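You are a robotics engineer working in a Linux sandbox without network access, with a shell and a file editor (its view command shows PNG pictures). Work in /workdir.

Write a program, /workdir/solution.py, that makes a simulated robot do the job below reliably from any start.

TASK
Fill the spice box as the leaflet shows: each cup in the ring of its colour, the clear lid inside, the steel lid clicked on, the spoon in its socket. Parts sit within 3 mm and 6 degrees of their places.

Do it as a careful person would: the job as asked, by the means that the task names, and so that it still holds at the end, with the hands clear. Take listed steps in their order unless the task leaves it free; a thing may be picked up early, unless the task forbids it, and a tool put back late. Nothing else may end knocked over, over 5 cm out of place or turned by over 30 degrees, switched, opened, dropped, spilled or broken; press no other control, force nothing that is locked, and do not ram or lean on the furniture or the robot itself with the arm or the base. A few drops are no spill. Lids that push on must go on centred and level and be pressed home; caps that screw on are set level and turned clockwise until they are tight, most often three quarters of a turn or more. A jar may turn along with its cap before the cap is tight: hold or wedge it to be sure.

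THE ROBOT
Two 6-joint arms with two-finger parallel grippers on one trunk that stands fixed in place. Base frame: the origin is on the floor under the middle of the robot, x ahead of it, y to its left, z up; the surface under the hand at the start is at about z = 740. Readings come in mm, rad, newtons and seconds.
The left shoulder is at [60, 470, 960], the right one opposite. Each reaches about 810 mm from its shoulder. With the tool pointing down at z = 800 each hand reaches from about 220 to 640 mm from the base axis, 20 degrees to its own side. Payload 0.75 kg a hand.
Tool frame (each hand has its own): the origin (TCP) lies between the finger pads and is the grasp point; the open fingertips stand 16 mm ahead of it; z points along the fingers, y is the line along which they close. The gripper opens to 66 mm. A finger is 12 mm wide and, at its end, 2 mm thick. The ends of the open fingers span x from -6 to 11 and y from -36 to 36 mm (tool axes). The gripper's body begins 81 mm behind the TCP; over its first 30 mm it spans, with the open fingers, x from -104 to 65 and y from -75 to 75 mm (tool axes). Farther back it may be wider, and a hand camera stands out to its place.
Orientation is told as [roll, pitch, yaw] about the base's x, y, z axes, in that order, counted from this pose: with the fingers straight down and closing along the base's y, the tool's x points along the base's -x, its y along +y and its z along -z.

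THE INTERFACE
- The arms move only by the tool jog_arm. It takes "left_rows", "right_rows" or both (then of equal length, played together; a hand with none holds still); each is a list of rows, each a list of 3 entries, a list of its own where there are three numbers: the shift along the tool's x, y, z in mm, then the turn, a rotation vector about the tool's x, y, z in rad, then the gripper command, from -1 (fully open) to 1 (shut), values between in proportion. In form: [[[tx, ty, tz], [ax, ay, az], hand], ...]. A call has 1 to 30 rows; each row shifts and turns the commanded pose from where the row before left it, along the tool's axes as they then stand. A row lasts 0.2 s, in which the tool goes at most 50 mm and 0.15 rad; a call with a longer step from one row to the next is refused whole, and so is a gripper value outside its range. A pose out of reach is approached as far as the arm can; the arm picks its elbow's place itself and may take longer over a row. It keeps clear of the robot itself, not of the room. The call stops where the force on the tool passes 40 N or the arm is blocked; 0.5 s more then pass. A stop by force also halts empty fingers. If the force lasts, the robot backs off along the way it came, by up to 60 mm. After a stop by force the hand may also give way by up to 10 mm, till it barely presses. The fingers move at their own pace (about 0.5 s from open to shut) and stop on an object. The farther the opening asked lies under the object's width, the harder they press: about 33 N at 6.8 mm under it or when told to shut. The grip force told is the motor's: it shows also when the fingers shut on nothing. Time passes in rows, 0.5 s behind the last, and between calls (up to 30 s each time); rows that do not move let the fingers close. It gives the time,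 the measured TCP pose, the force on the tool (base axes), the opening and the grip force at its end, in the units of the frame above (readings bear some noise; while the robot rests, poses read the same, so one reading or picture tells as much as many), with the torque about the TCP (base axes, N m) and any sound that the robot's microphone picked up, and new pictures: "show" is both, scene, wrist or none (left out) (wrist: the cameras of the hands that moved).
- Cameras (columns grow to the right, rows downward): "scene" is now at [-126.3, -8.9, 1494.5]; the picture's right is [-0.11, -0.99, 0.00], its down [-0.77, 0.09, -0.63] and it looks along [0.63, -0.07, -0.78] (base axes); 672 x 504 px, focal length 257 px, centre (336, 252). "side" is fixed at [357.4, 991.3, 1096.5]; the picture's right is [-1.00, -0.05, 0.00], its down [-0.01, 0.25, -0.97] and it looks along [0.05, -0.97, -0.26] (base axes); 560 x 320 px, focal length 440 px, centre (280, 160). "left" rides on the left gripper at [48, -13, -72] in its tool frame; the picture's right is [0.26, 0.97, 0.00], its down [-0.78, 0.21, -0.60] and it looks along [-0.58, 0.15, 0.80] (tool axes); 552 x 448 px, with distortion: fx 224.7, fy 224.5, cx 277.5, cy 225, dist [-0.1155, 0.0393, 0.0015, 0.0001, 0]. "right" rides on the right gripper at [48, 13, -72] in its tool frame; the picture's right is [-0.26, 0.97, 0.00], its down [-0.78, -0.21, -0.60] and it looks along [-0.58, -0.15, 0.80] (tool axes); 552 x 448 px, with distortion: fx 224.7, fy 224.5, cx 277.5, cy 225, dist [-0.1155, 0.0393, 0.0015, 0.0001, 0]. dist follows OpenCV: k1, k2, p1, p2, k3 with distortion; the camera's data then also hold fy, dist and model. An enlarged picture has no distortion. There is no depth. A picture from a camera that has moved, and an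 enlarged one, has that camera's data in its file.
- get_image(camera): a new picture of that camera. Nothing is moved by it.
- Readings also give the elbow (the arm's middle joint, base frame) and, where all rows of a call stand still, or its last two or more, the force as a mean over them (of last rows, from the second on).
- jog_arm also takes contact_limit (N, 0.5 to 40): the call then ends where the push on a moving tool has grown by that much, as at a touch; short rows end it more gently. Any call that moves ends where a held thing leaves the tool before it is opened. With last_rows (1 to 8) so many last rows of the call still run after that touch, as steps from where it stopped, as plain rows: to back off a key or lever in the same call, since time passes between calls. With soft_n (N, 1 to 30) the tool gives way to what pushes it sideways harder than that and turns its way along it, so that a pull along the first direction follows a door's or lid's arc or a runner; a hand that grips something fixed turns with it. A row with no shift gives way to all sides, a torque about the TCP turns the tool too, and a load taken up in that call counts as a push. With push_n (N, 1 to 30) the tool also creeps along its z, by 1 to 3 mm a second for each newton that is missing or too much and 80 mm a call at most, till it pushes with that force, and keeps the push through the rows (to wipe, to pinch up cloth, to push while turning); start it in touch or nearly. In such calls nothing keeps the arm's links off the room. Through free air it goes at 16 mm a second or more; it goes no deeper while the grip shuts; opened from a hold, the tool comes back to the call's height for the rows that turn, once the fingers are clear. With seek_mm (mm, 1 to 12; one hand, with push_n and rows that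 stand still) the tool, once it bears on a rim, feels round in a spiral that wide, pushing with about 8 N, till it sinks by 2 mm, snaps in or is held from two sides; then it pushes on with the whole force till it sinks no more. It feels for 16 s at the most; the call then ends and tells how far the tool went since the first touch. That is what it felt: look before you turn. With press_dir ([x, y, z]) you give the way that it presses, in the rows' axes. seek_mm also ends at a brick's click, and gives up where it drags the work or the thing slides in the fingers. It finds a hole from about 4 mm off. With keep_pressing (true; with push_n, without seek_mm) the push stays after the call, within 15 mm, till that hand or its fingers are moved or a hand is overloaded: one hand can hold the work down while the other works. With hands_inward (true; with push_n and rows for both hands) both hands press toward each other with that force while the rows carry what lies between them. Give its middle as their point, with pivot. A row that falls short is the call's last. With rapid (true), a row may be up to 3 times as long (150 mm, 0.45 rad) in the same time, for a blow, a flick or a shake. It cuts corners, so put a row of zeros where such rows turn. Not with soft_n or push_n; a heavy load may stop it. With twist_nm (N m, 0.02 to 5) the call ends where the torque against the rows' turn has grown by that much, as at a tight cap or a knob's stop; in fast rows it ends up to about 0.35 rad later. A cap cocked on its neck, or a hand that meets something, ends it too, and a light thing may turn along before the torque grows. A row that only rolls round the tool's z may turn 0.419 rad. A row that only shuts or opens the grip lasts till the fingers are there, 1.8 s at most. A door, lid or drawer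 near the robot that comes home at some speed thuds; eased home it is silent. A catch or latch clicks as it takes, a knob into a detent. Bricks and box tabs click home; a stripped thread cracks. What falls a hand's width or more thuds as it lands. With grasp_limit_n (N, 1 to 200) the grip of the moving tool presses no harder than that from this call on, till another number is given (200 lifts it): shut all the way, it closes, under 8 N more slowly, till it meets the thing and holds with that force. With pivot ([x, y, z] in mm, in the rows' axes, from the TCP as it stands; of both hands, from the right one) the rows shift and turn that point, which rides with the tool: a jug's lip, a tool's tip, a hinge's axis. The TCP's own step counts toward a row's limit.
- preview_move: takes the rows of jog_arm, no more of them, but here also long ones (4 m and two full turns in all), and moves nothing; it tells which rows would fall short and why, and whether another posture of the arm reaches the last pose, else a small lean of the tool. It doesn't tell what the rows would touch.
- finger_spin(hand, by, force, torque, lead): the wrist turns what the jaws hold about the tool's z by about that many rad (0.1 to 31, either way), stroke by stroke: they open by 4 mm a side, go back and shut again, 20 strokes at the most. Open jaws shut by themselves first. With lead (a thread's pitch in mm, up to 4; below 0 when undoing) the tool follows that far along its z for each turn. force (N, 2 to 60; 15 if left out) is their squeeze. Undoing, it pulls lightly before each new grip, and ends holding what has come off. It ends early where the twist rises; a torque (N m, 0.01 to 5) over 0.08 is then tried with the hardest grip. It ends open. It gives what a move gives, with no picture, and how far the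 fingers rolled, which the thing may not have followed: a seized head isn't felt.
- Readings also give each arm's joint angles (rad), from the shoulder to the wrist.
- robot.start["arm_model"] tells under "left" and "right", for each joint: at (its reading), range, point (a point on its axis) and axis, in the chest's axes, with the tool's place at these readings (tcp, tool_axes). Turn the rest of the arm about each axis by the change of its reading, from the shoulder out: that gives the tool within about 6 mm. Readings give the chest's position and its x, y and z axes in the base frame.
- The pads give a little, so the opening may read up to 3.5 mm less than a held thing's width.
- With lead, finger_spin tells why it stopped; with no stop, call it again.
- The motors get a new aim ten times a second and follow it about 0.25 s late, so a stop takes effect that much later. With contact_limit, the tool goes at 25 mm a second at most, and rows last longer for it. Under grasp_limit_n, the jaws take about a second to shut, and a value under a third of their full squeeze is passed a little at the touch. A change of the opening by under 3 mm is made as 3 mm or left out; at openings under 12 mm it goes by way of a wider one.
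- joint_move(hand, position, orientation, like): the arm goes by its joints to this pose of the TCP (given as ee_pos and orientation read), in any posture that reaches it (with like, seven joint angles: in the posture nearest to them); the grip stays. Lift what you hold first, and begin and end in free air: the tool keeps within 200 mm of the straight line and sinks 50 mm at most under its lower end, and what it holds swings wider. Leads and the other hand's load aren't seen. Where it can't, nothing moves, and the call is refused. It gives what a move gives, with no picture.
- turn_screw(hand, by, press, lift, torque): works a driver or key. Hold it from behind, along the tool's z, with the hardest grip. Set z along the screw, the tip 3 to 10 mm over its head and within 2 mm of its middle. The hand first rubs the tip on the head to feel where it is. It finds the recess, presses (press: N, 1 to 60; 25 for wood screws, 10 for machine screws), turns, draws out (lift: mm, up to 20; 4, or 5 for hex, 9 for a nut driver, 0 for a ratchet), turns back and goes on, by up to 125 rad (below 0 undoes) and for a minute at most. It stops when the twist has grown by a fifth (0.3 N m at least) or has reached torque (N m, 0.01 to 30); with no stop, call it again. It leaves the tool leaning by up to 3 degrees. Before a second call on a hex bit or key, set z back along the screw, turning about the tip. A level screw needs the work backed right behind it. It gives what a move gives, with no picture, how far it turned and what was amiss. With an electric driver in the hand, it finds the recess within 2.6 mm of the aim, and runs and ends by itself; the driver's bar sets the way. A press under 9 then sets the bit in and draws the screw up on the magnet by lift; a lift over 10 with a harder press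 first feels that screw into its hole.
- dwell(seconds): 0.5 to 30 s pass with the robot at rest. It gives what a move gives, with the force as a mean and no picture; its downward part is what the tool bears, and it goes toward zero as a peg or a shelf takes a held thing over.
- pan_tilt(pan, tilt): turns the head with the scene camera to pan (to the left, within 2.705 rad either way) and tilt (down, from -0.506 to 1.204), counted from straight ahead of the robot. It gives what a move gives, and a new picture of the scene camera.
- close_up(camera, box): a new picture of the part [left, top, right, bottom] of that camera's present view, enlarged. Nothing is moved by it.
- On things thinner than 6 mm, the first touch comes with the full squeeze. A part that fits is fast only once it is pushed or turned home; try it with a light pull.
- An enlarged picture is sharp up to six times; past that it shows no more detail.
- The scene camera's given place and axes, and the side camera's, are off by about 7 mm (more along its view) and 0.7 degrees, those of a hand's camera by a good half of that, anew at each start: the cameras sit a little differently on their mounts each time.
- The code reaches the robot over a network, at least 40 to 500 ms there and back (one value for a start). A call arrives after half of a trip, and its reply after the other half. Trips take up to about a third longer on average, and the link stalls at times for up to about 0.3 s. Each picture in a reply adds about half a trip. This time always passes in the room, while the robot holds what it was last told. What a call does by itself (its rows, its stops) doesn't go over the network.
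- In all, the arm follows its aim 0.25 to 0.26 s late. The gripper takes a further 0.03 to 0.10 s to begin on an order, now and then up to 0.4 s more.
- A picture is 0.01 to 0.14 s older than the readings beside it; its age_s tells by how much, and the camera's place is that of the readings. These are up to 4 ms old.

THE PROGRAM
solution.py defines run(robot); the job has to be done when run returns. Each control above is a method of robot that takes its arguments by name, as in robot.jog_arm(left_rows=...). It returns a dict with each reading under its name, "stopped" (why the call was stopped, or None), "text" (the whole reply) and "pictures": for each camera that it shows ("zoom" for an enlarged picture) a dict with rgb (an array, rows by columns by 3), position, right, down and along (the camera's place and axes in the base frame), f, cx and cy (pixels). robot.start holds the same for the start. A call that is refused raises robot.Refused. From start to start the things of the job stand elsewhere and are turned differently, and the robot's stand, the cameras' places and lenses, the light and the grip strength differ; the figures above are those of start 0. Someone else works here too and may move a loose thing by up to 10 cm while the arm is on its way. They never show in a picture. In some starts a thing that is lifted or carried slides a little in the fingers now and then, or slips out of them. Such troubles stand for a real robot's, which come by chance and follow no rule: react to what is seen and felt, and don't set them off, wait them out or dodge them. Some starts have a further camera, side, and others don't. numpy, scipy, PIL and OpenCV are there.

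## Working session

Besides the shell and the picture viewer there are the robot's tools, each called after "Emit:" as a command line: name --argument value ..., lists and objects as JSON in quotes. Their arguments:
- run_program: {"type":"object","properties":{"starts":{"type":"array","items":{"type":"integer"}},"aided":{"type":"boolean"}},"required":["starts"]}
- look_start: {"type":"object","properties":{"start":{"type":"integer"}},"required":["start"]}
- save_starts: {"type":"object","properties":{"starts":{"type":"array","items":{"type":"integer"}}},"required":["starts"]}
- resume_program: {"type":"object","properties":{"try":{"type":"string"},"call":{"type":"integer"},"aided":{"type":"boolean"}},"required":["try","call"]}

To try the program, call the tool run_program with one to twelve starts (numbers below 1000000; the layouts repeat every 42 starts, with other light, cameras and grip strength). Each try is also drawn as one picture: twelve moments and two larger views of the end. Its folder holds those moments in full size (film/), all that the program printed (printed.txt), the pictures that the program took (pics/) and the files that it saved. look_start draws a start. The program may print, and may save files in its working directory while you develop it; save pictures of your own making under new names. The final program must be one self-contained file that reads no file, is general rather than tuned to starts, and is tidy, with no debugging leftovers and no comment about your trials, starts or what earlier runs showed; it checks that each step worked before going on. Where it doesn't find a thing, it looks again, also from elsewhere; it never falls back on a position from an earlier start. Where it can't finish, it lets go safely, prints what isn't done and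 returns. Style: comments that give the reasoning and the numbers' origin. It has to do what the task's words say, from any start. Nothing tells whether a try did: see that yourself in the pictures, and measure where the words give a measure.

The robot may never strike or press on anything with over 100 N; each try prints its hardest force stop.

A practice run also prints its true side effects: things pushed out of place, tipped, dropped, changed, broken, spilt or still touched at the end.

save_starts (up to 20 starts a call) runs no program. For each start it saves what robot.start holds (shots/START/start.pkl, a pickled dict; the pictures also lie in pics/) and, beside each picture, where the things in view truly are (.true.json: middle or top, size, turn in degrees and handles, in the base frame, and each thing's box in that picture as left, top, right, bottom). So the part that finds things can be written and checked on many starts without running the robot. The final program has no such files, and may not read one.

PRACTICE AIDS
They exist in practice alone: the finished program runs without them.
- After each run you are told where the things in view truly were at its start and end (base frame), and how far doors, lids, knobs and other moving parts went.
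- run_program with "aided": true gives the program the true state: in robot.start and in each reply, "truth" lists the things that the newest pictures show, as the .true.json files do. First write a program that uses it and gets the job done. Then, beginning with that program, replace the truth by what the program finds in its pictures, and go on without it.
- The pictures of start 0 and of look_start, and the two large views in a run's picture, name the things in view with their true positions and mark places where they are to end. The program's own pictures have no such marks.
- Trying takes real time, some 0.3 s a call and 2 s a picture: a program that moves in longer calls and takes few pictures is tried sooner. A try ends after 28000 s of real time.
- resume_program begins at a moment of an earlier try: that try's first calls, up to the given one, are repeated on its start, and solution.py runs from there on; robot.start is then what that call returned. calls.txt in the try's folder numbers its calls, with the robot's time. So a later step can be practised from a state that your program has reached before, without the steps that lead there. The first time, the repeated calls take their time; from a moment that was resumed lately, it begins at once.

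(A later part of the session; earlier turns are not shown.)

```bash
cd /workdir/dev; cat src/60_arm.py src/70_plan.py
```

```text
# -------------------------------------------------------------------------------------- arms

class Arm:
    """One arm, steered by where its hand truly is.

    A joint comes to rest off its command by its sag, plus or minus its friction according to the way
    it last moved. Both are added to the command beforehand, and learnt anew from each free move.
    """

    def __init__(self, world, side):
        self.world, self.robot, self.name, self.mount = world, world.robot, side, side + " camera"
        self.parent, self.held, self.grip, self.calibrated = None, None, -1.0, False
        self.take(self.robot.start)
        self.aim = self.read
        self.told_mount = inv(self.read) @ View(self.robot.start["pictures"][side]).told
        world.belief.put(self.mount, self.told_mount, [3, 3, 4, 0.4 * DEG, 0.4 * DEG, 0.4 * DEG])
        self.forget_offsets()
        # Sag and friction a joint as measured with an empty hand, and how much they are to be trusted.
        self.lag = 1e-3 * np.array([[0, -18, -7, 0, -3, 0], [4.5, 13, 9, 2, 2, 6]]).T
        self.lag_cov = 1e-6 * np.array([np.diag([a * a, b * b])
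                                        for a, b in zip((3, 10, 7, 3, 5, 3), (2, 4, 4, 2, 2, 3))])

    def forget_offsets(self):
        self.world.belief.put(self.name, np.zeros(6), np.full(6, 1.6 * DEG))
        self.calibrated = False

    def take(self, reply):
        self.reply, self.read = reply, read_pose(reply, self.name)
        self.q, self.opening = joints(self.name, self.read), reply[self.name + "_width"]

    @property
    def here(self):
        return self.world.at(self)

    def reading_for(self, T):
        """The joint readings at which the hand truly is at T."""
        return joints(self.name, T) - self.world.belief.value[self.name]

    def jump(self, T):
        """Go by the joints to a pose as it is read; for free air only."""
        turned = Rotation.from_matrix(T[:3, :3] @ DOWN).as_euler("xyz")
        self.take(self.robot.joint_move(hand=self.name, position=T[:3, 3].tolist(), orientation=turned.tolist()))
        self.aim = T

    def send(self, poses, **how):
        """Command a run of poses. Returns why the robot stopped on the way, or None."""
        rows = []
        for T in poses:
            d = between(self.aim, T)
            # A row may take 50 mm and 0.15 rad.
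            n = int(max(norm(d[:3]) / 48, norm(d[3:]) / 0.145)) + 1
            for step in [nudged(self.aim, d * (k + 1) / n) for k in range(n)]:
                row, self.aim = between(self.aim, step), step
                rows.append([row[:3].tolist(), row[3:].tolist(), self.grip])
        for k in range(0, len(rows), 30):
            self.take(self.robot.jog_arm(**{self.name + "_rows": rows[k:k + 30]}, **how))
            if self.reply["stopped"]:
                self.aim = self.read      # after a stop the robot goes on from where the hand is
                return self.reply["stopped"]
        return None

    def set_opening(self, width, **how):
        self.grip = float(np.clip(1 - width / 33, -1, 1))
        return self.send([self.aim], **how)

    def path(self, start, goal, step):
        """Poses on the straight way. The hand turns about the vertical, so what it holds stays level."""
        D = goal[:3, :3] @ start[:3, :3].T
        q0, q1 = joints(self.name, start), joints(self.name, goal)
        # Of the two ways round, take the one on which the last joint does not run into its stop.
        twist = q1[0] - q0[0] - (q1[5] - q0[5])
        twist += wrap(yaw_of(D) - twist)
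        rest = turn_of(start[:3, :3].T @ rot_z(-twist) @ goal[:3, :3])
        shift = goal[:3, 3] - start[:3, 3]
        n = int(max(norm(shift) / step, (abs(twist) + norm(rest)) / 0.11)) + 1
        poses = []
        for s in np.arange(1, n + 1) / n:
            T = pose(start[:3, 3] + s * shift, rot_z(s * twist) @ start[:3, :3] @ turn(s * rest))
            w = wrist_of(self.name, T)
            over = norm(w[:2]) - np.sqrt(max(STRETCH ** 2 - w[2] ** 2, 0))
            poses.append(shifted(T, -max(over, 0) * unit(w * [1, 1, 0])))
        return poses

    def go(self, *goals, step=28, free=True, **how):
        """Move through some poses. `free` says that nothing is touched. Returns a stop's reason."""
        start = last = self.here
        poses, q, sense, travel = [], self.q, np.zeros(6), 0.0
        for goal in goals:
            for T in self.path(last, goal, step):
                change, q = self.reading_for(T) - q, self.reading_for(T)
                sense = np.clip(sense + change / 0.0006, -1, 1)
                travel += norm(change)
                poses.append(forward(self.name, q + self.lag[:, 0] + sense * self.lag[:, 1]))
            last = goal
        stopped = self.send(poses + poses[-1:], **how)
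        # The offsets drift a little with posture and load.
        self.world.belief.loosen(self.name, np.full(6, DRIFT * np.sqrt(norm(between(start, last) / [300, 300, 300, 2, 2, 2]))))
        if free and not stopped:
            self.learn(joints(self.name, self.aim) - self.q, sense, travel)
        return stopped

    def learn(self, lag, sense, travel):
        for j, wander in enumerate((1, 4, 4, 1.5, 2, 1.5)):
            self.lag_cov[j] += np.diag([1, 0.3]) * (wander * 1e-3) ** 2 * (2 * travel + 0.02)
            if abs(sense[j]) > 0.99:      # a joint that stood still tells nothing
                H = np.array([1, sense[j]])
                gain = self.lag_cov[j] @ H / (H @ self.lag_cov[j] @ H + 0.0008 ** 2)
                self.lag[j] += gain * (lag[j] - H @ self.lag[j])
                self.lag_cov[j] -= np.outer(gain, H @ self.lag_cov[j])

    def move(self, *goals, **how):
        """A move through free air, on which a stop means trouble."""
        stopped = self.go(*goals, **how)
        if stopped:
            raise Trouble(f"the {self.name} arm was stopped: {stopped}")

    def miss(self, goal, point=(0, 0, 0)):
        """How far a point that rides with the hand is from where it would be with the hand at `goal`."""
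        return apply(self.here, point) - apply(goal, point)

    def arrive(self, goal, across=1.2, height=1.5, point=(0, 0, 0), tries=5, step=15):
        """Move, and correct until the point is within the tolerances; the joints stick and slip."""
        for _ in range(tries):
            miss = self.miss(goal, point)
            if norm(miss[:2]) < across and abs(miss[2]) < height and norm(between(self.here, goal)[3:]) < 0.025:
                break
            self.move(goal, step=step)


# ---------------------------------------------------------------------------------- planning

# The fingers toe in, so they bear near their tips; this is the middle of that patch in the tool's axes.
PINCH = np.array([2.5, 0.0, 11.0])
YAWS = np.arange(0, 360, 15) * DEG
# Leaning the hand is what lets it reach past 590 mm; beyond 45 degrees its camera meets the table.
LEANS = np.array([0, 10, 18, 25, 31, 37, 44, -10, -20, -30]) * DEG


def pinching(point, yaw, lean):
    R = tool_axes(yaw, lean)
    return pose(point - R @ PINCH, R)


def hand_points(opening):
    """Points on the fingers, and on the rest of the hand: knuckles, rail, camera and bracket."""
    tips = [p for hand in (-1, 1) for z in (16, 10, 4, -4, -12, -22, -32) for p in finger_section(opening, z, hand)]
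    out = opening / 2 + 28
    body = (brick((-25, 3, 31), (-out, -opening / 2, opening / 2, out), (-42,))
            + brick((-25, 0, 25), np.linspace(-75, 75, 9), (-81,))
            + brick((45, 62), np.linspace(-32, 32, 5), (-62,)) + brick((72,), np.linspace(-32, 32, 5), (-80,))
            + brick((-106, -80, -55), np.linspace(-30, 30, 4), (-98,)))
    return np.array(tips), np.array(body)


class Handling:
    """How a kind of thing is taken: where, how wide the fingers open and what they read when shut.

    `clear` is how far above its grasp the hand has to be for the fingertips to clear the thing.
    """

    def __init__(self, grasps, width, opening, clear):
        self.grasps, self.width, self.opening, self.clear = grasps, width, opening, clear


def round_grasps(height, leans=LEANS):
    return [pinching(height * UP, yaw, lean) for yaw in YAWS for lean in leans]


# A cup is held 11 mm under its rim, so that the fingertips stay above the holder's plate.
CUP_HOLD = Handling(round_grasps(32), 40.5, 56, 24)
# The holder is held by the web between its middle ring and an outer one, the tips well under the plate.
HOLDER_HOLD = Handling([pinching(centre / 2 + 10.5 * UP, np.arctan2(centre[1], centre[0]) + flip, lean)
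                        for centre in list(RINGS.values())[1:] for flip in (-np.pi / 2, np.pi / 2) for lean in LEANS],
                       12.6, 30, 22)
CLEAR_LID_HOLD = Handling(round_grasps(12.5), 18.9, 40, 22)
STEEL_LID_HOLD = Handling(round_grasps(41), 24.9, 46, 22)
# The spoon is held across the faces of its bowl, which fixes which way the bowl looks.
SPOON_HOLD = Handling([pinching(np.array([0, 0, 70.0]), flip, lean) for flip in (-np.pi / 2, np.pi / 2) for lean in LEANS],
                      4.5, 26, 26)


class Planner:
    """Chooses hand, grasp and way by reach, joint limits and clearance."""

    def __init__(self, world):
        self.world = world
        self.hold = {cup: CUP_HOLD for cup in world.cups}
        self.hold.update({world.holder: HOLDER_HOLD, world.clear_lid: CLEAR_LID_HOLD,
                          world.steel_lid: STEEL_LID_HOLD, world.spoon: SPOON_HOLD})

    def solids(self, things, poses=None):
        """Upright cylinders (x, y, radius, top, bore) that cover some things."""
        rows = [np.array([0, 0, 0, 0, 0])]
        for thing, T in zip(things, poses or map(self.world.at, things)):
            lean = np.sin(tilt_of(T))
            for x, y, r, height in thing.solids:
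                middle = apply(T, (x, y, height / 2))
                top = middle[2] + abs(T[2, 2]) * height / 2 + r * lean
                rows.append([middle[0], middle[1], r + lean * min(height / 2, 9), top, BOX_IN if r == BOX_OUT else -r])
        return np.array(rows)

    def clearance(self, points, solids):
        x, y, r, top, bore = solids.T
        away = np.hypot(points[:, :1] - x, points[:, 1:2] - y)
        beside, above = np.maximum(away - r, bore - away), points[:, 2:] - top
        gap = np.where((beside > 0) & (above > 0), np.hypot(beside, above), np.maximum(beside, above))
        return gap.min()

    def reach_cost(self, arm, T):
        """The price of working at T and 45 mm above it; infinite if the arm cannot."""
        stretch = max(norm(wrist_of(arm.name, shifted(T, z * UP))) for z in (0, 45))
        if stretch > STRETCH - 2:
            return np.inf
        q = arm.reading_for(T)
        # Limits from the arm model, less a margin; the wrist must not be straight either.
        if q[1] > 1.2 or q[2] > 2.6 or abs(q[3]) > 1.3 or not 0.4 < q[4] < 2.1 or abs(q[5]) > 2.85:
            return np.inf
        return (max(stretch - 520, 0) / 30) ** 2 + (q[5] / 2) ** 2 + (np.arccos(-T[2, 2]) / (18 * DEG)) ** 2

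    def judge(self, arm, thing, opening, skip=()):
        """A function that prices the hand's pose T with the thing at a given place."""
        tips, body = hand_points(opening)
        solids, prices = self.solids(self.world.others(thing, *skip)), {}

        def price(T, place):
            key = np.round(T * 20).astype(int).tobytes()
            if key not in prices:
                prices[key] = self.reach_cost(arm, T)
                if prices[key] < np.inf:
                    fine, coarse = apply(T, tips), apply(T, body)
                    own = self.solids([thing], [place])
                    room = min(self.clearance(fine, solids), self.clearance(coarse, np.r_[solids, own]) - 5,
                               coarse[:, 2].min() - TABLE - 20, fine[:, 2].min() - TABLE + 2)
                    prices[key] += 25 / room if room > 1 else np.inf
            return prices[key]

        return price

    def placing(self, arm, thing, grasps, goals):
        """For each grasp, the price and the pose of the goal that suits it best."""
        # In the rings there is room for the fingers to open by 3 mm a side.
        price = self.judge(arm, thing, self.hold[thing].width + 7)
        return [min(((price(goal @ G, goal), goal) for goal in goals), key=lambda o: o[0]) for G in grasps]

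    def carry(self, thing, start, goals, arms=None, near=False):
        """The best (price, arm, grasp) for bringing a thing from `start` to one of the goals, or None."""
        hold, options = self.hold[thing], []
        for arm in arms or self.world.arms.values():
            price = self.judge(arm, thing, hold.opening)
            taking = [(price(start @ G, start), G) for G in hold.grasps]
            taking = [(cost, G) for cost, G in taking if cost < np.inf]
            for (cost, G), (more, _) in zip(taking, self.placing(arm, thing, [G for _, G in taking], goals)):
                # Once the hand is there, it should not swing round for a small gain.
                swing = 1.5 * norm(between(arm.here, start @ G)[3:]) if near else 0
                options.append((cost + more + swing, arm, G))
        best = min(options, key=lambda o: o[0], default=None)
        return best if best and best[0] < np.inf else None

    def free_spots(self, thing, keep_clear=()):
        """Level places for a thing, those first that have room round them and are near its arm."""
        world, r = self.world, thing.solids[0][2]
        solids = self.solids(world.others(thing))
        solids[:, 3:] = [9999, -999]
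        spots = []
        for x in np.arange(world.table_edge + r + 20, world.at(world.boards[0])[0, 3] + BOARD_HALF[0] - r, 15):
            for y in np.arange(world.at(world.boards[0])[1, 3] - BOARD_HALF[1], world.at(world.boards[1])[1, 3] + BOARD_HALF[1], 15):
                p = np.array([x, y, TABLE])
                depth = world.inside_boards(p)
                room = min([self.clearance(p[None], solids)] + [norm(p[:2] - c[:2]) - far for c, far in keep_clear]) - r
                if room > 12 and (depth > max(thing.base, min(r, 40)) + 4 or depth < -r - 8):
                    p[2] += BOARD_TOP * (depth > 0)
                    spots.append((400 / min(room, 50) + norm(p - world.at(thing)[:3, 3]) / 60, p))
        return [p for _, p in sorted(spots, key=lambda s: s[0])]

    def by_way_of(self, thing, goals, keep_clear=()):
        """A plan to set a thing down on the way: (arm, grasp, poses there), from where it can go on."""
        start, best, tried = self.world.at(thing), None, []
        for p in self.free_spots(thing, keep_clear):
            if any(norm(p - other) < 40 for other in tried) or len(tried) > (3 if best else 25):
                continue
            tried.append(p)
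            for there in [[upright(p, yaw)] for yaw in YAWS[::2]] if thing.turns else [[upright(p, yaw) for yaw in YAWS]]:
                first = self.carry(thing, start, there)
                second = first and (self.carry(thing, there[0], goals) if goals else (0,))
                if second and (best is None or first[0] + second[0] + len(tried) < best[0]):
                    best = (first[0] + second[0] + len(tried), first[1], first[2], there)
        return best and best[1:]

    def way(self, arm, goal):
        """Poses up, across and down to a goal, no higher than it takes to clear all that stands there."""
        start, points = arm.here, np.vstack(hand_points(arm.opening))
        if arm.held:
            load = self.world.belief.value[arm.held.name]
            points = np.vstack([points] + [apply(load, around((x, y, 0), r, 16)) for x, y, r, _ in arm.held.solids[:1]])
        if norm((goal - start)[:2, 3]) < 15 and norm(between(start, goal)[3:]) < 0.15:
            return [goal]
        solids = self.solids(self.world.others(arm.held))
        for z in max(start[2, 3], goal[2, 3]) + np.arange(0, 200, 10):
            a, b = (shifted(T, (z - T[2, 3]) * UP) for T in (start, goal))
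            swept = np.vstack([apply(T, points) for T in arm.path(a, b, 15)])
            # A cup or the box may have been moved into the way unseen, so stay above those everywhere.
            if swept[:, 2].min() > TABLE + BOX_TOP + 10 and self.clearance(swept, solids) > 14:
                break
        return [a, b, goal]
```

```bash
cd /workdir/dev; cat src/80_job.py debug.py; cat lib.py lay.py t_surv.py t_plan.py
```

```text
# ----------------------------------------------------------------------------------- the job

class Seat:
    """A part's place: the thing that takes it, the pose there, and how it is to be approached.

    `mouth` is the height above the place at which the part meets what guides it, `over` the height
    at which it clears all round it.
    """

    def __init__(self, parent, p, mouth, over):
        self.parent, self.pose, self.mouth, self.over = parent, pose(p), mouth, over


class Job:
    def __init__(self, robot):
        self.robot = robot
        self.world = world = World(robot)
        world.arms = {side: Arm(world, side) for side in ("right", "left")}
        self.plan = Planner(world)
        self.seats = {world.holder: Seat(world.box, (0, 0, BOX_FLOOR), 36, 64)}
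        self.seats.update((cup, Seat(world.holder, RINGS[cup.name], HOLDER_TOP, 64)) for cup in world.cups)
        self.seats[world.clear_lid] = Seat(world.box, (0, 0, BOX_FLOOR + CUP_TOP), 9, 22)
        self.seats[world.steel_lid] = Seat(world.box, (0, 0, 47), 9, 26)
        self.seats[world.spoon] = Seat(world.box, (0, SOCKET_Y, 8), 33, 56)
        self.head = self.box_home = self.survey = None
        self.clicked = False

    # Looking.

    def park(self, arm):
        """Out to the side and up, where the hand hides nothing from the head."""
        out = 1 if arm.name == "left" else -1
        goal = pose((330, 520 * out, 980), tool_axes(0.2 * out))
        if norm((arm.here - goal)[:3, 3]) > 60:
            if self.head is None:
                arm.jump(goal)
            else:
                arm.go(*self.plan.way(arm, goal), step=40)

    def overview(self):
        world = self.world
        for arm in world.arms.values():
            self.park(arm)
        if self.head is None:
            self.head = View(self.robot.pan_tilt(pan=0.0, tilt=0.9)["pictures"]["scene"])
        self.survey = Survey(world, self.head)
        self.survey.update()
        if not world.spoon.known and world.block.known:
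            world.settle(world.spoon, pose(), world.spoon.spread(0.7, 0.5, 0.03, 0.1), world.block)

    def look(self, arm, *things, slack=None, close=False):
        """Look at things with a hand's camera; Trouble if the first is not where it should be."""
        # The close view is the middle half of the picture, where the fingers and what they hold are.
        view = self.world.picture(arm, (138, 70, 414, 294) if close else None)
        seen = [self.world.observe(view, thing, slack if thing is things[0] else None) for thing in things]
        if not seen[0]:
            raise Trouble(f"the {arm.name} hand does not see the {things[0].name} where it should be")
        return view

    def calibrate(self, arm):
        """Learn an arm's errors by looking at the large things on its side from three postures."""
        world = self.world
        board = world.boards[arm.name == "left"]
        if not world.find_fingers(arm):
            print(f"The {arm.name} camera does not show the fingers as expected.")
        marks = [world.steel_lid, world.box, world.holder, board, world.clear_lid]
        out = 1 if arm.name == "left" else -1
        found = 0
        for x, y, z, yaw, lean in ((-50, -30, 950, -0.3, 0), (0, -130, 930, -0.9, 0.35), (-40, 0, 910, 0.6, -0.2)):
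            middle = world.at(board)[:3, 3]
            goal = pose((middle[0] + x, middle[1] + out * y, z), tool_axes(out * yaw, lean))
            arm.move(*self.plan.way(arm, goal))
            view = world.picture(arm)
            seen = [thing for thing in marks if thing.known]
            seen.sort(key=lambda thing: norm(world.at(thing)[:2, 3] - goal[:2, 3]) + 200 * (thing in (board, world.clear_lid)))
            found += sum(bool(world.observe(view, thing)) for thing in seen)
        if found < 4:
            arm.forget_offsets()
            raise Trouble(f"the {arm.name} hand does not recognise the things under it")
        arm.calibrated = True

    # Taking and putting.

    def pick(self, arm, thing, grasp, goals):
        world, hold = self.world, self.plan.hold[thing]
        if not arm.calibrated:
            self.calibrate(arm)
        arm.grip = 1 - hold.opening / 33
        arm.move(*self.plan.way(arm, shifted(world.at(thing) @ grasp, (hold.clear + 30) * UP)))
        level = world.rest(thing, world.at(thing)[:3, 3])[1]
        slack = thing.spread(6, 0.5, 0.005, 0.08) if level else thing.spread(6, 4, 0.15, 0.08)
        self.look(arm, thing, slack=slack)
        plan = self.plan.carry(thing, world.at(thing), goals, [arm], near=True)
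        if plan is None:
            raise Trouble(f"seen from near by, the {thing.name} cannot be taken as planned")
        grasp = plan[2]
        arm.move(*self.plan.way(arm, shifted(world.at(thing) @ grasp, hold.clear * UP)))
        self.look(arm, thing, slack=slack, close=thing.solids[0][2] < 30)
        goal = world.at(thing) @ grasp
        arm.arrive(shifted(goal, hold.clear * UP), 2, 6)
        arm.arrive(goal, 1.5, 2)
        if norm(arm.miss(goal)) > 5:
            raise Trouble(f"the fingers do not get down to the {thing.name}")
        arm.set_opening(hold.width - 9)
        if abs(arm.opening - hold.width) > 3:
            raise Trouble(f"the fingers shut to {arm.opening:.0f} mm on the {thing.name}")
        # Shutting centres the thing between the fingers.
        grip = inv(arm.here) @ world.at(thing)
        grip[1, 3] += inv(grasp)[1, 3] - grip[1, 3]
        world.settle(thing, grip, thing.spread(1.5, 1.5, 0.03, 0.04), arm)
        arm.held = thing
        arm.move(shifted(arm.here, 30 * UP), step=12)
        self.check_grip(arm)

    def check_grip(self, arm, *also):
        """See how the thing sits in the fingers now, for it may have slid, and look at others too."""
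        thing = arm.held
        if arm.opening < self.plan.hold[thing].width - 3.5:
            raise Trouble(f"the {thing.name} has slipped out of the fingers")
        self.world.belief.loosen(thing.name, thing.spread(0.3, 0.3, 0.004, 0.004))
        view = self.look(arm, thing, slack=thing.spread(3, 4, 0.1, 0.05), close=thing.solids[0][2] < 30)
        return [self.world.observe(view, other) for other in also]

    def hand_for(self, arm, place):
        """Where the hand has to be for the thing in it to be at a place."""
        return place @ inv(self.world.belief.value[arm.held.name])

    def release(self, arm, place, spread, parent=None):
        """Open a little, so as to touch nothing near by, and go straight up."""
        thing, hold = arm.held, self.plan.hold[arm.held]
        arm.set_opening(hold.width + 7)
        arm.held = None
        self.world.settle(thing, place, spread, parent)
        arm.move(shifted(arm.here, (hold.clear + 20) * UP), step=12)

    def set_down(self, arm, goals):
        """Stand what the hand holds at a free spot."""
        thing = arm.held
        price, place = self.plan.placing(arm, thing, [inv(self.world.belief.value[thing.name])], goals)[0]
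        arm.move(*self.plan.way(arm, shifted(self.hand_for(arm, place), 25 * UP)))
        self.check_grip(arm)
        foot = self.world.belief.value[thing.name][:3, 3]
        arm.arrive(shifted(self.hand_for(arm, place), 6 * UP), 3, 3, foot)
        arm.go(shifted(self.hand_for(arm, place), -3 * UP), step=4, free=False)
        self.release(arm, place, thing.spread(3, 0.5, 0.002, 0.05))

    def goals(self, thing):
        seat = self.seats[thing]
        place = self.world.at(seat.parent) @ seat.pose
        if seat.parent is not self.world.box and seat.parent.parent is not self.world.box:
            place = self.goals(seat.parent)[0] @ seat.pose
        return [place] if thing.turns else [place @ upright((0, 0, 0), yaw) for yaw in YAWS]

    def insert(self, arm):
        """Bring the held part into its place, steering by pictures of both."""
        world, thing = self.world, arm.held
        seat = self.seats[thing]
        price, place = self.plan.placing(arm, thing, [inv(world.belief.value[thing.name])], self.goals(thing))[0]
        if price == np.inf:
            print("no good pose")
        there = inv(world.at(seat.parent)) @ place

        def hand(height):
            return shifted(self.hand_for(arm, world.at(seat.parent) @ there), height * UP)

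        def guide(close):
            self.check_grip(arm)
            view = world.picture(arm)
            if world.observe(view, seat.parent, seat.parent.spread(3, 0.3, 0.003, 0.03)) is False:
                raise Trouble(f"the {seat.parent.name} is not where it was")

        arm.move(*self.plan.way(arm, hand(seat.over)))
        guide(False)
        for attempt in range(4):
            foot = world.belief.value[thing.name][:3, 3]
            arm.arrive(hand(max(seat.over - 6, seat.mouth + 6) if attempt == 0 else seat.mouth + 6), 2, 4, foot)
            arm.arrive(hand(seat.mouth + 6), 1.5, 3, foot)
            guide(True)
            arm.arrive(hand(seat.mouth + 4), 0.9, 2.5, foot)
            note("mouth", arm.miss(hand(seat.mouth), foot))
            arm.go(hand(-3), step=5, free=False)
            short = arm.miss(hand(0), foot)
            note("down", short, arm.reply[arm.name + "_ft_force"])
            if short[2] < 3:
                break
        else:
            raise Trouble(f"the {thing.name} does not go down into its place")
        if thing is world.steel_lid:
            self.press(arm, hand(0))
        self.release(arm, there, thing.spread(1, 1, 0.005, 0.02), seat.parent)

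    def press(self, arm, home):
        for depth in (10, 20, 35, 50, 70, 90):
            stopped = arm.go(shifted(home, -depth * UP), step=200, free=False)
            note("press", depth, arm.miss(home), arm.reply[arm.name + "_ft_force"], stopped, [l for l in arm.reply["text"].split("\n") if "sound" in l or "click" in l])
            if "click" in arm.reply["text"] or stopped:
                self.clicked = "click" in arm.reply["text"]
                break
        arm.go(arm.here, free=False)

    def seated(self, thing):
        seat = self.seats[thing]
        if not thing.known or not seat.parent.known:
            return False
        off = between(self.world.at(seat.parent) @ seat.pose, self.world.at(thing))
        return thing.parent is seat.parent and norm(off[:3]) < 4

    # Moving the box.

    def slide_box(self, target):
        """Draw the box by the inside of its wall, or push it by the outside, with shut fingers."""
        world, box = self.world, self.world.box
        way = unit((target - world.at(box)[:3, 3]) * [1, 1, 0])
        pull = way[0] < 0

        def touch(p, gap=0.0):
            # The shut fingers are some 8 mm from their middle to where the rim meets them.
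            return p * [1, 1, 0] + way * (BOX_IN - 8 - gap if pull else -BOX_OUT - 10 - gap) + (TABLE + 40) * UP

        options = []
        for arm in world.arms.values():
            price = self.plan.judge(arm, box, 0, skip=[t for t in world.things if t.parent is box and not pull])
            for yaw in YAWS:
                for lean in LEANS:
                    ends = [(pinching(touch(p, gap), yaw, lean), upright(p, yaw_of(world.at(box))))
                            for p, gap in ((world.at(box)[:3, 3], 15), (target, 0))]
                    options.append((sum(price(*end) for end in ends) + (0 if arm.calibrated else 2), arm, yaw, lean))
        price, arm, yaw, lean = min(options, key=lambda o: o[0])
        if price == np.inf:
            raise Trouble("the box is out of reach")
        if not arm.calibrated:
            self.calibrate(arm)
        arm.move(*self.plan.way(arm, shifted(pinching(touch(world.at(box)[:3, 3], 15), yaw, lean), 65 * UP)))
        self.look(arm, box, slack=box.spread(6, 0.5, 0.003, 0.05))
        start = pinching(touch(world.at(box)[:3, 3], 15), yaw, lean)
        arm.set_opening(0)
        arm.arrive(shifted(start, 35 * UP), 3, 6)
        arm.arrive(start, 3, 3)
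        stopped = arm.go(pinching(touch(target), yaw, lean), step=8, free=False)
        note("slid", arm.name, yaw, lean, arm.miss(pinching(touch(target), yaw, lean)), arm.reply[arm.name + "_ft_force"], stopped)
        world.settle(box, upright(target, yaw_of(world.at(box))), box.spread(7, 0.5, 0.002, 0.15))
        back = shifted(arm.here, -8 * way)
        arm.grip = -1.0
        arm.grip = 1.0
        arm.move(back, shifted(back, 65 * UP), step=15)

    def workplace(self):
        """Where both arms reach into the box: at the table's front, just clear of the right board."""
        world = self.world
        p = np.array([world.table_edge + BOX_OUT + 10, world.at(world.boards[0])[1, 3] + BOARD_HALF[1], TABLE])
        while world.inside_boards(p + around((0, 0, 0), 124, 24)).max() > 0 and p[1] < 200:
            p[1] += 2
        return p

    def draw_box_near(self):
        world, target = self.world, self.workplace()
        here = world.at(world.box)[:3, 3]
        lane = [(here + s * (target - here) + v, r) for s in np.linspace(0, 1, 12)
                for v, r in ((0, BOX_OUT + 4), (world.at(world.box)[:3, 1] * SOCKET_Y, 12))]
        for thing in [*world.cups, world.holder, world.clear_lid, world.steel_lid]:
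            if thing.known and thing.parent is None:
                p = world.at(thing)[:3, 3]
                if min(norm(p[:2] - c[:2]) - r for c, r in lane) < thing.solids[0][2]:
                    goals = [shifted(goal, target - here) for goal in self.goals(thing)]
                    plan = self.plan.by_way_of(thing, goals, [(c, r + 25) for c, r in lane])
                    if plan is None:
                        raise Trouble(f"the {thing.name} is in the way of the box and cannot be moved")
                    self.pick(plan[0], thing, plan[1], plan[2])
                    self.set_down(plan[0], plan[2])
                    return
        self.slide_box(target)

    # The steps.

    def step(self, thing):
        """One action toward seating a part."""
        world = self.world
        for needed in (world.box, thing):
            if not needed.known:
                raise Trouble(f"the {needed.name} is nowhere to be seen")
        if thing is list(self.seats)[0] and norm(world.at(world.box)[:2, 3] - self.workplace()[:2]) > 16:
            return self.draw_box_near()
        plan = self.plan.carry(thing, world.at(thing), self.goals(thing))
        if plan is None:
            plan = self.plan.by_way_of(thing, self.goals(thing))
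            if plan is None:
                raise Trouble(f"no hand can bring the {thing.name} to its place")
            self.pick(plan[0], thing, plan[1], plan[2])
            return self.set_down(plan[0], plan[2])
        note("plan", thing.name, plan[0], plan[1].name, np.arccos(-plan[2][2, 2]) / DEG)
        if thing.solids[0][2] > 80:
            if not plan[1].calibrated:
                self.calibrate(plan[1])
            arm = plan[1]
            place = self.plan.placing(arm, thing, [plan[2]], self.goals(thing))[0][1]
            arm.grip = -1.0
            arm.move(*self.plan.way(arm, shifted(place @ plan[2], 75 * UP)))
            self.look(arm, world.box, slack=world.box.spread(4, 0.3, 0.003, 0.05))
        self.pick(plan[1], thing, plan[2], self.goals(thing))
        self.insert(plan[1])

    def recover(self):
        """After trouble: put down what is still held, and lift the hands clear."""
        for arm in self.world.arms.values():
            thing = arm.held
            if thing and arm.opening > self.plan.hold[thing].width - 3.5:
                arm.go(shifted(arm.here, 50 * UP), step=12)
                spots = self.plan.free_spots(thing)
                self.set_down(arm, [upright(p, yaw) for p in spots[:30:5] for yaw in YAWS])
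            elif thing:
                arm.held, thing.known, thing.parent = None, False, None
            if arm.here[2, 3] < TABLE + 110:
                arm.set_opening(min(arm.opening + 8, 66))
                arm.go(shifted(arm.here, (TABLE + 120 - arm.here[2, 3]) * UP), step=15)

    def do(self):
        world, troubles = self.world, 0
        for _ in range(40):
            self.overview()
            if self.box_home is None and world.box.known:
                self.box_home = world.at(world.box)[:3, 3].copy()
            todo = [thing for thing in self.seats if not self.seated(thing)]
            try:
                if todo:
                    self.step(todo[0])
                elif norm(world.at(world.box)[:3, 3] - self.box_home) > 35:
                    here = world.at(world.box)[:3, 3]
                    self.slide_box(self.box_home + 15 * unit(here - self.box_home))
                else:
                    return
            except Trouble as why:
                print(f"Trouble: {why}.")
                troubles += 1
                self.recover()
                if troubles > 4:
                    break


def run(robot):
    Job(robot).do()

# ===== development aids =====
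import pickle, time, traceback, os
np.set_printoptions(precision=1, suppress=True, linewidth=200)
LOG=open('log.txt','w'); REC=[]; CUR={'t':0,'n':0}
_print=print
def note(*a):
    LOG.write(f"[{CUR['t']:.0f}] "+' '.join(f'{x:.2f}' if isinstance(x,float) else str(x) for x in a)+'\n'); LOG.flush()
def print(*a): note(*a); _print(f"[{CUR['t']:.0f}]",*a)
_take=Arm.take
def take(self,reply):
    _take(self,reply); CUR['t']=reply['t']
    REC.append(('read',reply['t'],self.name,self.read,getattr(self,'aim',None),self.opening,reply[self.name+'_ft_force']))
    for l in reply['text'].split('\n'):
        if 'sound' in l.lower() or 'heard' in l.lower(): note('SOUND',l)
    if reply['stopped']: note('STOP',self.name,reply['stopped'])
Arm.take=take
_pic=World.picture
def picture(self,arm=None,box=None):
    flush(self); v=_pic(self,arm,box); CUR['n']+=1; v.n=CUR['n']; v.marks=[]; v.words=[]; CUR.setdefault('views',[]).append(v); return v
World.picture=picture
def flush(w,all=False):
    keep=[]
    for v in CUR.get('views',[]):
        if v.arm is None and not all and v.n>CUR['n']-3 and not v.words: keep.append(v); continue
        im=(v.rgb[...,::-1]**0.75*255).astype(np.uint8)
        for uv,ok in v.marks:
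            for u in np.round(uv).astype(int): im[np.clip(u[1],0,im.shape[0]-1),np.clip(u[0],0,im.shape[1]-1)]=(0,255,0) if ok else (0,0,255)
        cv2.putText(im,f"{v.n} "+' '.join(v.words)[:70],(2,12),0,0.42,(0,255,255),1)
        cv2.imwrite(f'v{v.n:03d}.png',im)
    CUR['views']=keep
_sight=World.sight
def sight(self,view,thing,slack=None):
    r=_sight(self,view,thing,slack); CUR['seen'].append(r); return r
World.sight=sight; CUR['seen']=[]
_upd=Belief.update
def upd(self,model,names,seen,info,pull): CUR['used']=(seen,info,pull); _upd(self,model,names,seen,info,pull)
Belief.update=upd
_obs=World.observe
def observe(self,view,thing,slack=None):
    CUR['seen']=[]; CUR['used']=None; exp,pri=self.belief.predict(*self.model(view,thing)); place=self.at(thing)
    r=_obs(self,view,thing,slack); S=[s for s in CUR['seen'] if s]
    if not S: return r
    s=[x for x in S if CUR['used'] and x[0] is CUR['used'][0]] or S; s=s[0]
    P=self.visible(view,thing,s[0],place@inv(s[0]))[0]; view.marks.append((view.pixels(apply(s[0],P)),r)); view.words.append(f'{thing.name[:5]}{s[3]*100:.0f}')
    d=between(exp,s[0]); d=np.r_[place[:3,:3]@d[:3],place[:3,:3]@d[3:]/DEG]
    if view.arm or not r or s is not S[0]: note(f"v{view.n}",view.arm.name[0] if view.arm else 's',thing.name,'HELD' if isinstance(thing.parent,Arm) else '',r,'/'.join(f'{x[3]:.2f}' for x in S),'MOVED' if s is not S[0] else '',len(P),d)
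    if r: REC.append(('see',CUR['t'],view.n,view.arm and view.arm.name,view.arm and view.arm.q.copy(),view.told,thing.name,getattr(thing.parent,'name',None),view.arm and view.arm.held and view.arm.held.name,CUR['used'],self.at(thing)))
    return r
World.observe=observe
def wrapj(name):
    f=getattr(Job,name)
    def g(self,*a,**k):
        note('>',name,*[x.name for x in a if hasattr(x,'name')]); REC.append(('step',CUR['t'],name,[x.name for x in a if hasattr(x,'name')])); return f(self,*a,**k)
    setattr(Job,name,g)
for n in('calibrate','pick','set_down','insert','slide_box','recover'): wrapj(n)
_ov=Job.overview
def ov(self):
    _ov(self); w=self.world; flush(w,True)
    now={t.name:w.at(t)[:3,3] if t.known else None for t in w.things}; old=CUR.get('old',{}); CUR['old']=now
    note('survey',*[f"{t.name}:{'?' if now[t.name] is None else np.round(now[t.name]).astype(int)}"+(f'y{yaw_of(w.at(t))/DEG:.0f}' if t.turns and t.known else '') for t in w.things if now[t.name] is None or old.get(t.name) is None or norm(now[t.name]-old[t.name])>4])
Job.overview=ov
_run=run
def run(robot):
    _init=Job.__init__
    def init(self,r): _init(self,r); CUR['job']=self
    Job.__init__=init; t0=time.time()
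    try: _run(robot)
    except Exception: print(traceback.format_exc()[-900:])
    w=CUR['job'].world; flush(w,True)
    for s,a in w.arms.items(): note(s,'offsets',w.belief.value[s]/DEG,'mount',between(a.told_mount,w.belief.value[a.mount])[:3])
    pickle.dump((REC,w.belief.value,{s:a.told_mount for s,a in w.arms.items()}),open('rec.pkl','wb')); note('real s',time.time()-t0)

ONLY=['steel lid','spoon']
if ONLY:
    _do=Job.do
    def do(self):
        self.seats={t:s for t,s in self.seats.items() if t.name in ONLY}; _do(self)
    Job.do=do
_press=Job.press
def press(self,arm,home):
    def shot():
        m=self.head.pixels(apply(inv(self.head.told),self.world.at(self.world.box)[:3,3]+40*UP)); v=self.world.picture(box=np.r_[m-self.head.size/12,m+self.head.size/12]); v.words.append('press')
    shot(); _press(self,arm,home); shot()
Job.press=press
import glob,pickle,sys,time
def load(upto=99):
    g={}
    for f in sorted(glob.glob('/workdir/dev/src/*.py')):
        if int(f.split('/')[-1][:2])<=upto: exec(compile(open(f).read(),f,'exec'),g)
    return g
import json,numpy as np
from PIL import Image
def pic(run,n):
    f=sorted(glob.glob(f'/workdir/runs/{run}/pics/*.png')); f=[x for x in f if not x.split('/')[-1].startswith('000')][n]
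    d=json.load(open(f.replace('.png','.json'))); d['rgb']=np.array(Image.open(f).convert('RGB')); return d
def rec(run): return pickle.load(open(f'/workdir/runs/{run}/rec.pkl','rb'))[0]
import json,glob,numpy as np
def truth(s):
    T={}
    for f in sorted(glob.glob(f'/workdir/shots/{s}/pics/*.true.json')):
        d=json.load(open(f))
        for t in (d if isinstance(d,list) else d['things']): T[t['name']]=t
    return T
if __name__=='__main__':
  R=np.array([60,-470]);L=np.array([60,470])
  for s in range(20):
    T=truth(s); c=lambda n:np.array(T[n]['centre'][:2]); d=lambda p,S:int(np.linalg.norm(p-S))
    sb,lb=c('spice board'),c('lid board'); w=np.array([sb[0]-165-35+85,sb[1]+155+118])
    cups=[n for n in T if n.endswith(' cup')]
    print(s,'box',c('spice box'),T['spice box']['yaw'],'sb',sb,T['spice board']['yaw'],'lb',lb,T['lid board']['yaw'],'gap',lb[1]-sb[1]-310,'work R/L',d(w,R),d(w,L),'hold',d(c('cup holder'),R),T['cup holder']['yaw'],'cupmax',max(d(c(n),R) for n in cups),'lids',d(c('clear inner lid'),L),d(c('spice box lid'),L),T['clear inner lid']['tilt'],T['spice box lid']['tilt'],'spoon',T['spice spoon']['yaw'])
from lib import *
G=load(60); globals().update(G)
import lay
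NM={'box':'spice box','holder':'cup holder','steel lid':'spice box lid','clear lid':'clear inner lid','spoon block':'spice spoon','right board':'spice board','left board':'lid board','mustard':'mustard seed cup','chilli':'chilli powder cup'}
class Fake:
    def __init__(s,tiles,full): s.t=tiles; s.k=0; s.full=View(full)
    def close_up(s,camera,box):
        s.k+=1
        if s.k<=3: return {'pictures':{'zoom':s.t[s.k-1]}}
        m=(np.array(box[:2])+box[2:])/2; d=np.r_[(m-s.full.centre)/s.full.focal,1]
        return {'pictures':{'zoom':min(s.t,key=lambda p:abs(View(p).pixels(inv(View(p).told)[:3,:3]@s.full.told[:3,:3]@d*900)[0]-336))}}
def data(s):
    if isinstance(s,int): d=pickle.load(open(f'../runs/008_start{s}/data.pkl','rb')); return [d['R'],d['R'],d['L']],d['full']
    return [pic(s,k) for k in (1,2,3)],pic(s,0)
_m=World.match; LOG=[]; ST={}
_tr=Survey.trial
def match(self,view,thing,place,e,p): r=_m(self,view,thing,place,e,p); ST['r']=(view,r); return r
World.match=match
def trial(self,thing,T,loose):
    f=_tr(self,thing,T,loose); view,r=ST['r']
    if r:
        X=self.world.camera(view)@r.pose; l=(thing,r.share,apply(X,thing.middle),float(self.tint(self.view_of(X[:3,3]),thing,X)[0]),self.scan(thing,X,0,1,False)[0],tilt_of(X)/DEG,loose)
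        if l[3]>.25 and l[4]>.12: LOG.append(l)
    return f
Survey.trial=trial
if __name__=='__main__':
  for s in sys.argv[1:]:
    s=int(s) if s.isdigit() else s; T=lay.truth(s if isinstance(s,int) else int(s.split('start')[1])%42); t0=time.time(); LOG.clear()
    tiles,full=data(s); w=World(Fake(tiles,full)); wide=View(full); wide.arm=None; w.belief.put('shake',pose(),np.ones(6)*1e-4); sv=Survey(w,wide)
    sv.hunt(w.things[:-1])
    t1=time.time(); out=[]
    for t in w.things[:-1]:
        tr=T[NM.get(t.name,t.name+' cup')]; L=[l for l in LOG if l[0] is t]
        good=[l for l in L if norm(l[2][:2]-tr['centre'][:2])<30]; bad=[l for l in L if not any(l is g for g in good)]
        f=lambda L:(lambda l:f'{l[1]*100:.0f}/{l[3]*100:.0f}/{l[4]*100:.0f}'+('L' if l[6] else ''))(max(L,key=lambda l:l[1])) if L else '-'
        o=f'{t.name[:4]} {f(good)} x{f(bad)}'
        if not t.known: o+=' MISSING'
        else:
            X=w.at(t); e=apply(X,(0,-13,28) if t is w.box else t.middle)-tr['centre']
            if norm(e[:2])>22: o+=f' WRONG {e.round()}'
            if t.turns and abs(wrap(yaw_of(X)-(tr['yaw']+90)*DEG))>.07: o+=f" YAW{wrap(yaw_of(X)-(tr['yaw']+90)*DEG)/DEG:.0f}"
            if tilt_of(X)>.06 or tr['tilt']>3: o+=f" t{tilt_of(X)/DEG:.0f}/{tr['tilt']}"
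            if not sv.confirm(t): o+=' UNCONF'
        out.append(o)
    print(s,'|'.join(out),f'{t1-t0:.0f}s',flush=True)
from lib import *
G=load(99); G['note']=lambda *a:None; globals().update(G)
import lay
NM={'box':'spice box','holder':'cup holder','steel lid':'spice box lid','clear lid':'clear inner lid','spoon block':'spice spoon','spoon':'spice spoon','right board':'spice board','left board':'lid board','mustard':'mustard seed cup','chilli':'chilli powder cup'}
def make(s,dx=0,dy=0):
    class R: start=pickle.load(open(f'../shots/{s}/start.pkl','rb'))
    j=Job(R); w=j.world; T=lay.truth(s)
    for t in w.things:
        tr=T[NM.get(t.name,t.name+' cup')]; yaw=(tr['yaw']+90)*DEG; p=np.r_[tr['centre'][:2],max(740,tr['foot_top_z'][0])]+[dx,dy,0]
        if t is w.box: p=p+13*heading(np.float64(yaw+np.pi/2))
        w.settle(t,upright(p,yaw),np.ones(6))
    w.table_edge=w.at(w.boards[0])[0,3]-205
    return j,w
if __name__=='__main__':
  for s,dx,dy in [(s,0,0) for s in(0,2,4,5,16,19)]+[(16,0,50),(5,0,50)]:
    j,w=make(s,dx,dy); t0=time.time(); out=[]
    wp=j.workplace(); w.settle(w.box,upright(wp),np.ones(6))
    for c in w.cups:
        if norm(w.at(c)[:2,3]-wp[:2])<115:
            p=j.plan.by_way_of(c,None,[(wp,125),(wp+[90,0,0],125)]); w.settle(c,p[2][0],np.ones(6)); out.append(f'aside {p[2][0][:3,3].round()}')
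    for t,seat in j.seats.items():
        p=j.plan.carry(t,w.at(t),j.goals(t))
        if p is None:
            p=j.plan.by_way_of(t,j.goals(t))
            if p: w.settle(t,p[2][0],np.ones(6)); out.append(f'VIA {p[0].name[0]} {p[2][0][:2,3].round()}'); p=j.plan.carry(t,w.at(t),j.goals(t))
        out.append(f'{t.name[:4]} '+(f'{p[1].name[0]}{np.arccos(-p[2][2,2])/DEG:.0f} {p[0]:.0f}' if p else 'NONE'))
        w.settle(t,seat.pose,np.ones(6),seat.parent)
    print(s,dx,dy,wp.round(),'|'.join(out),f'{time.time()-t0:.0f}s')
```

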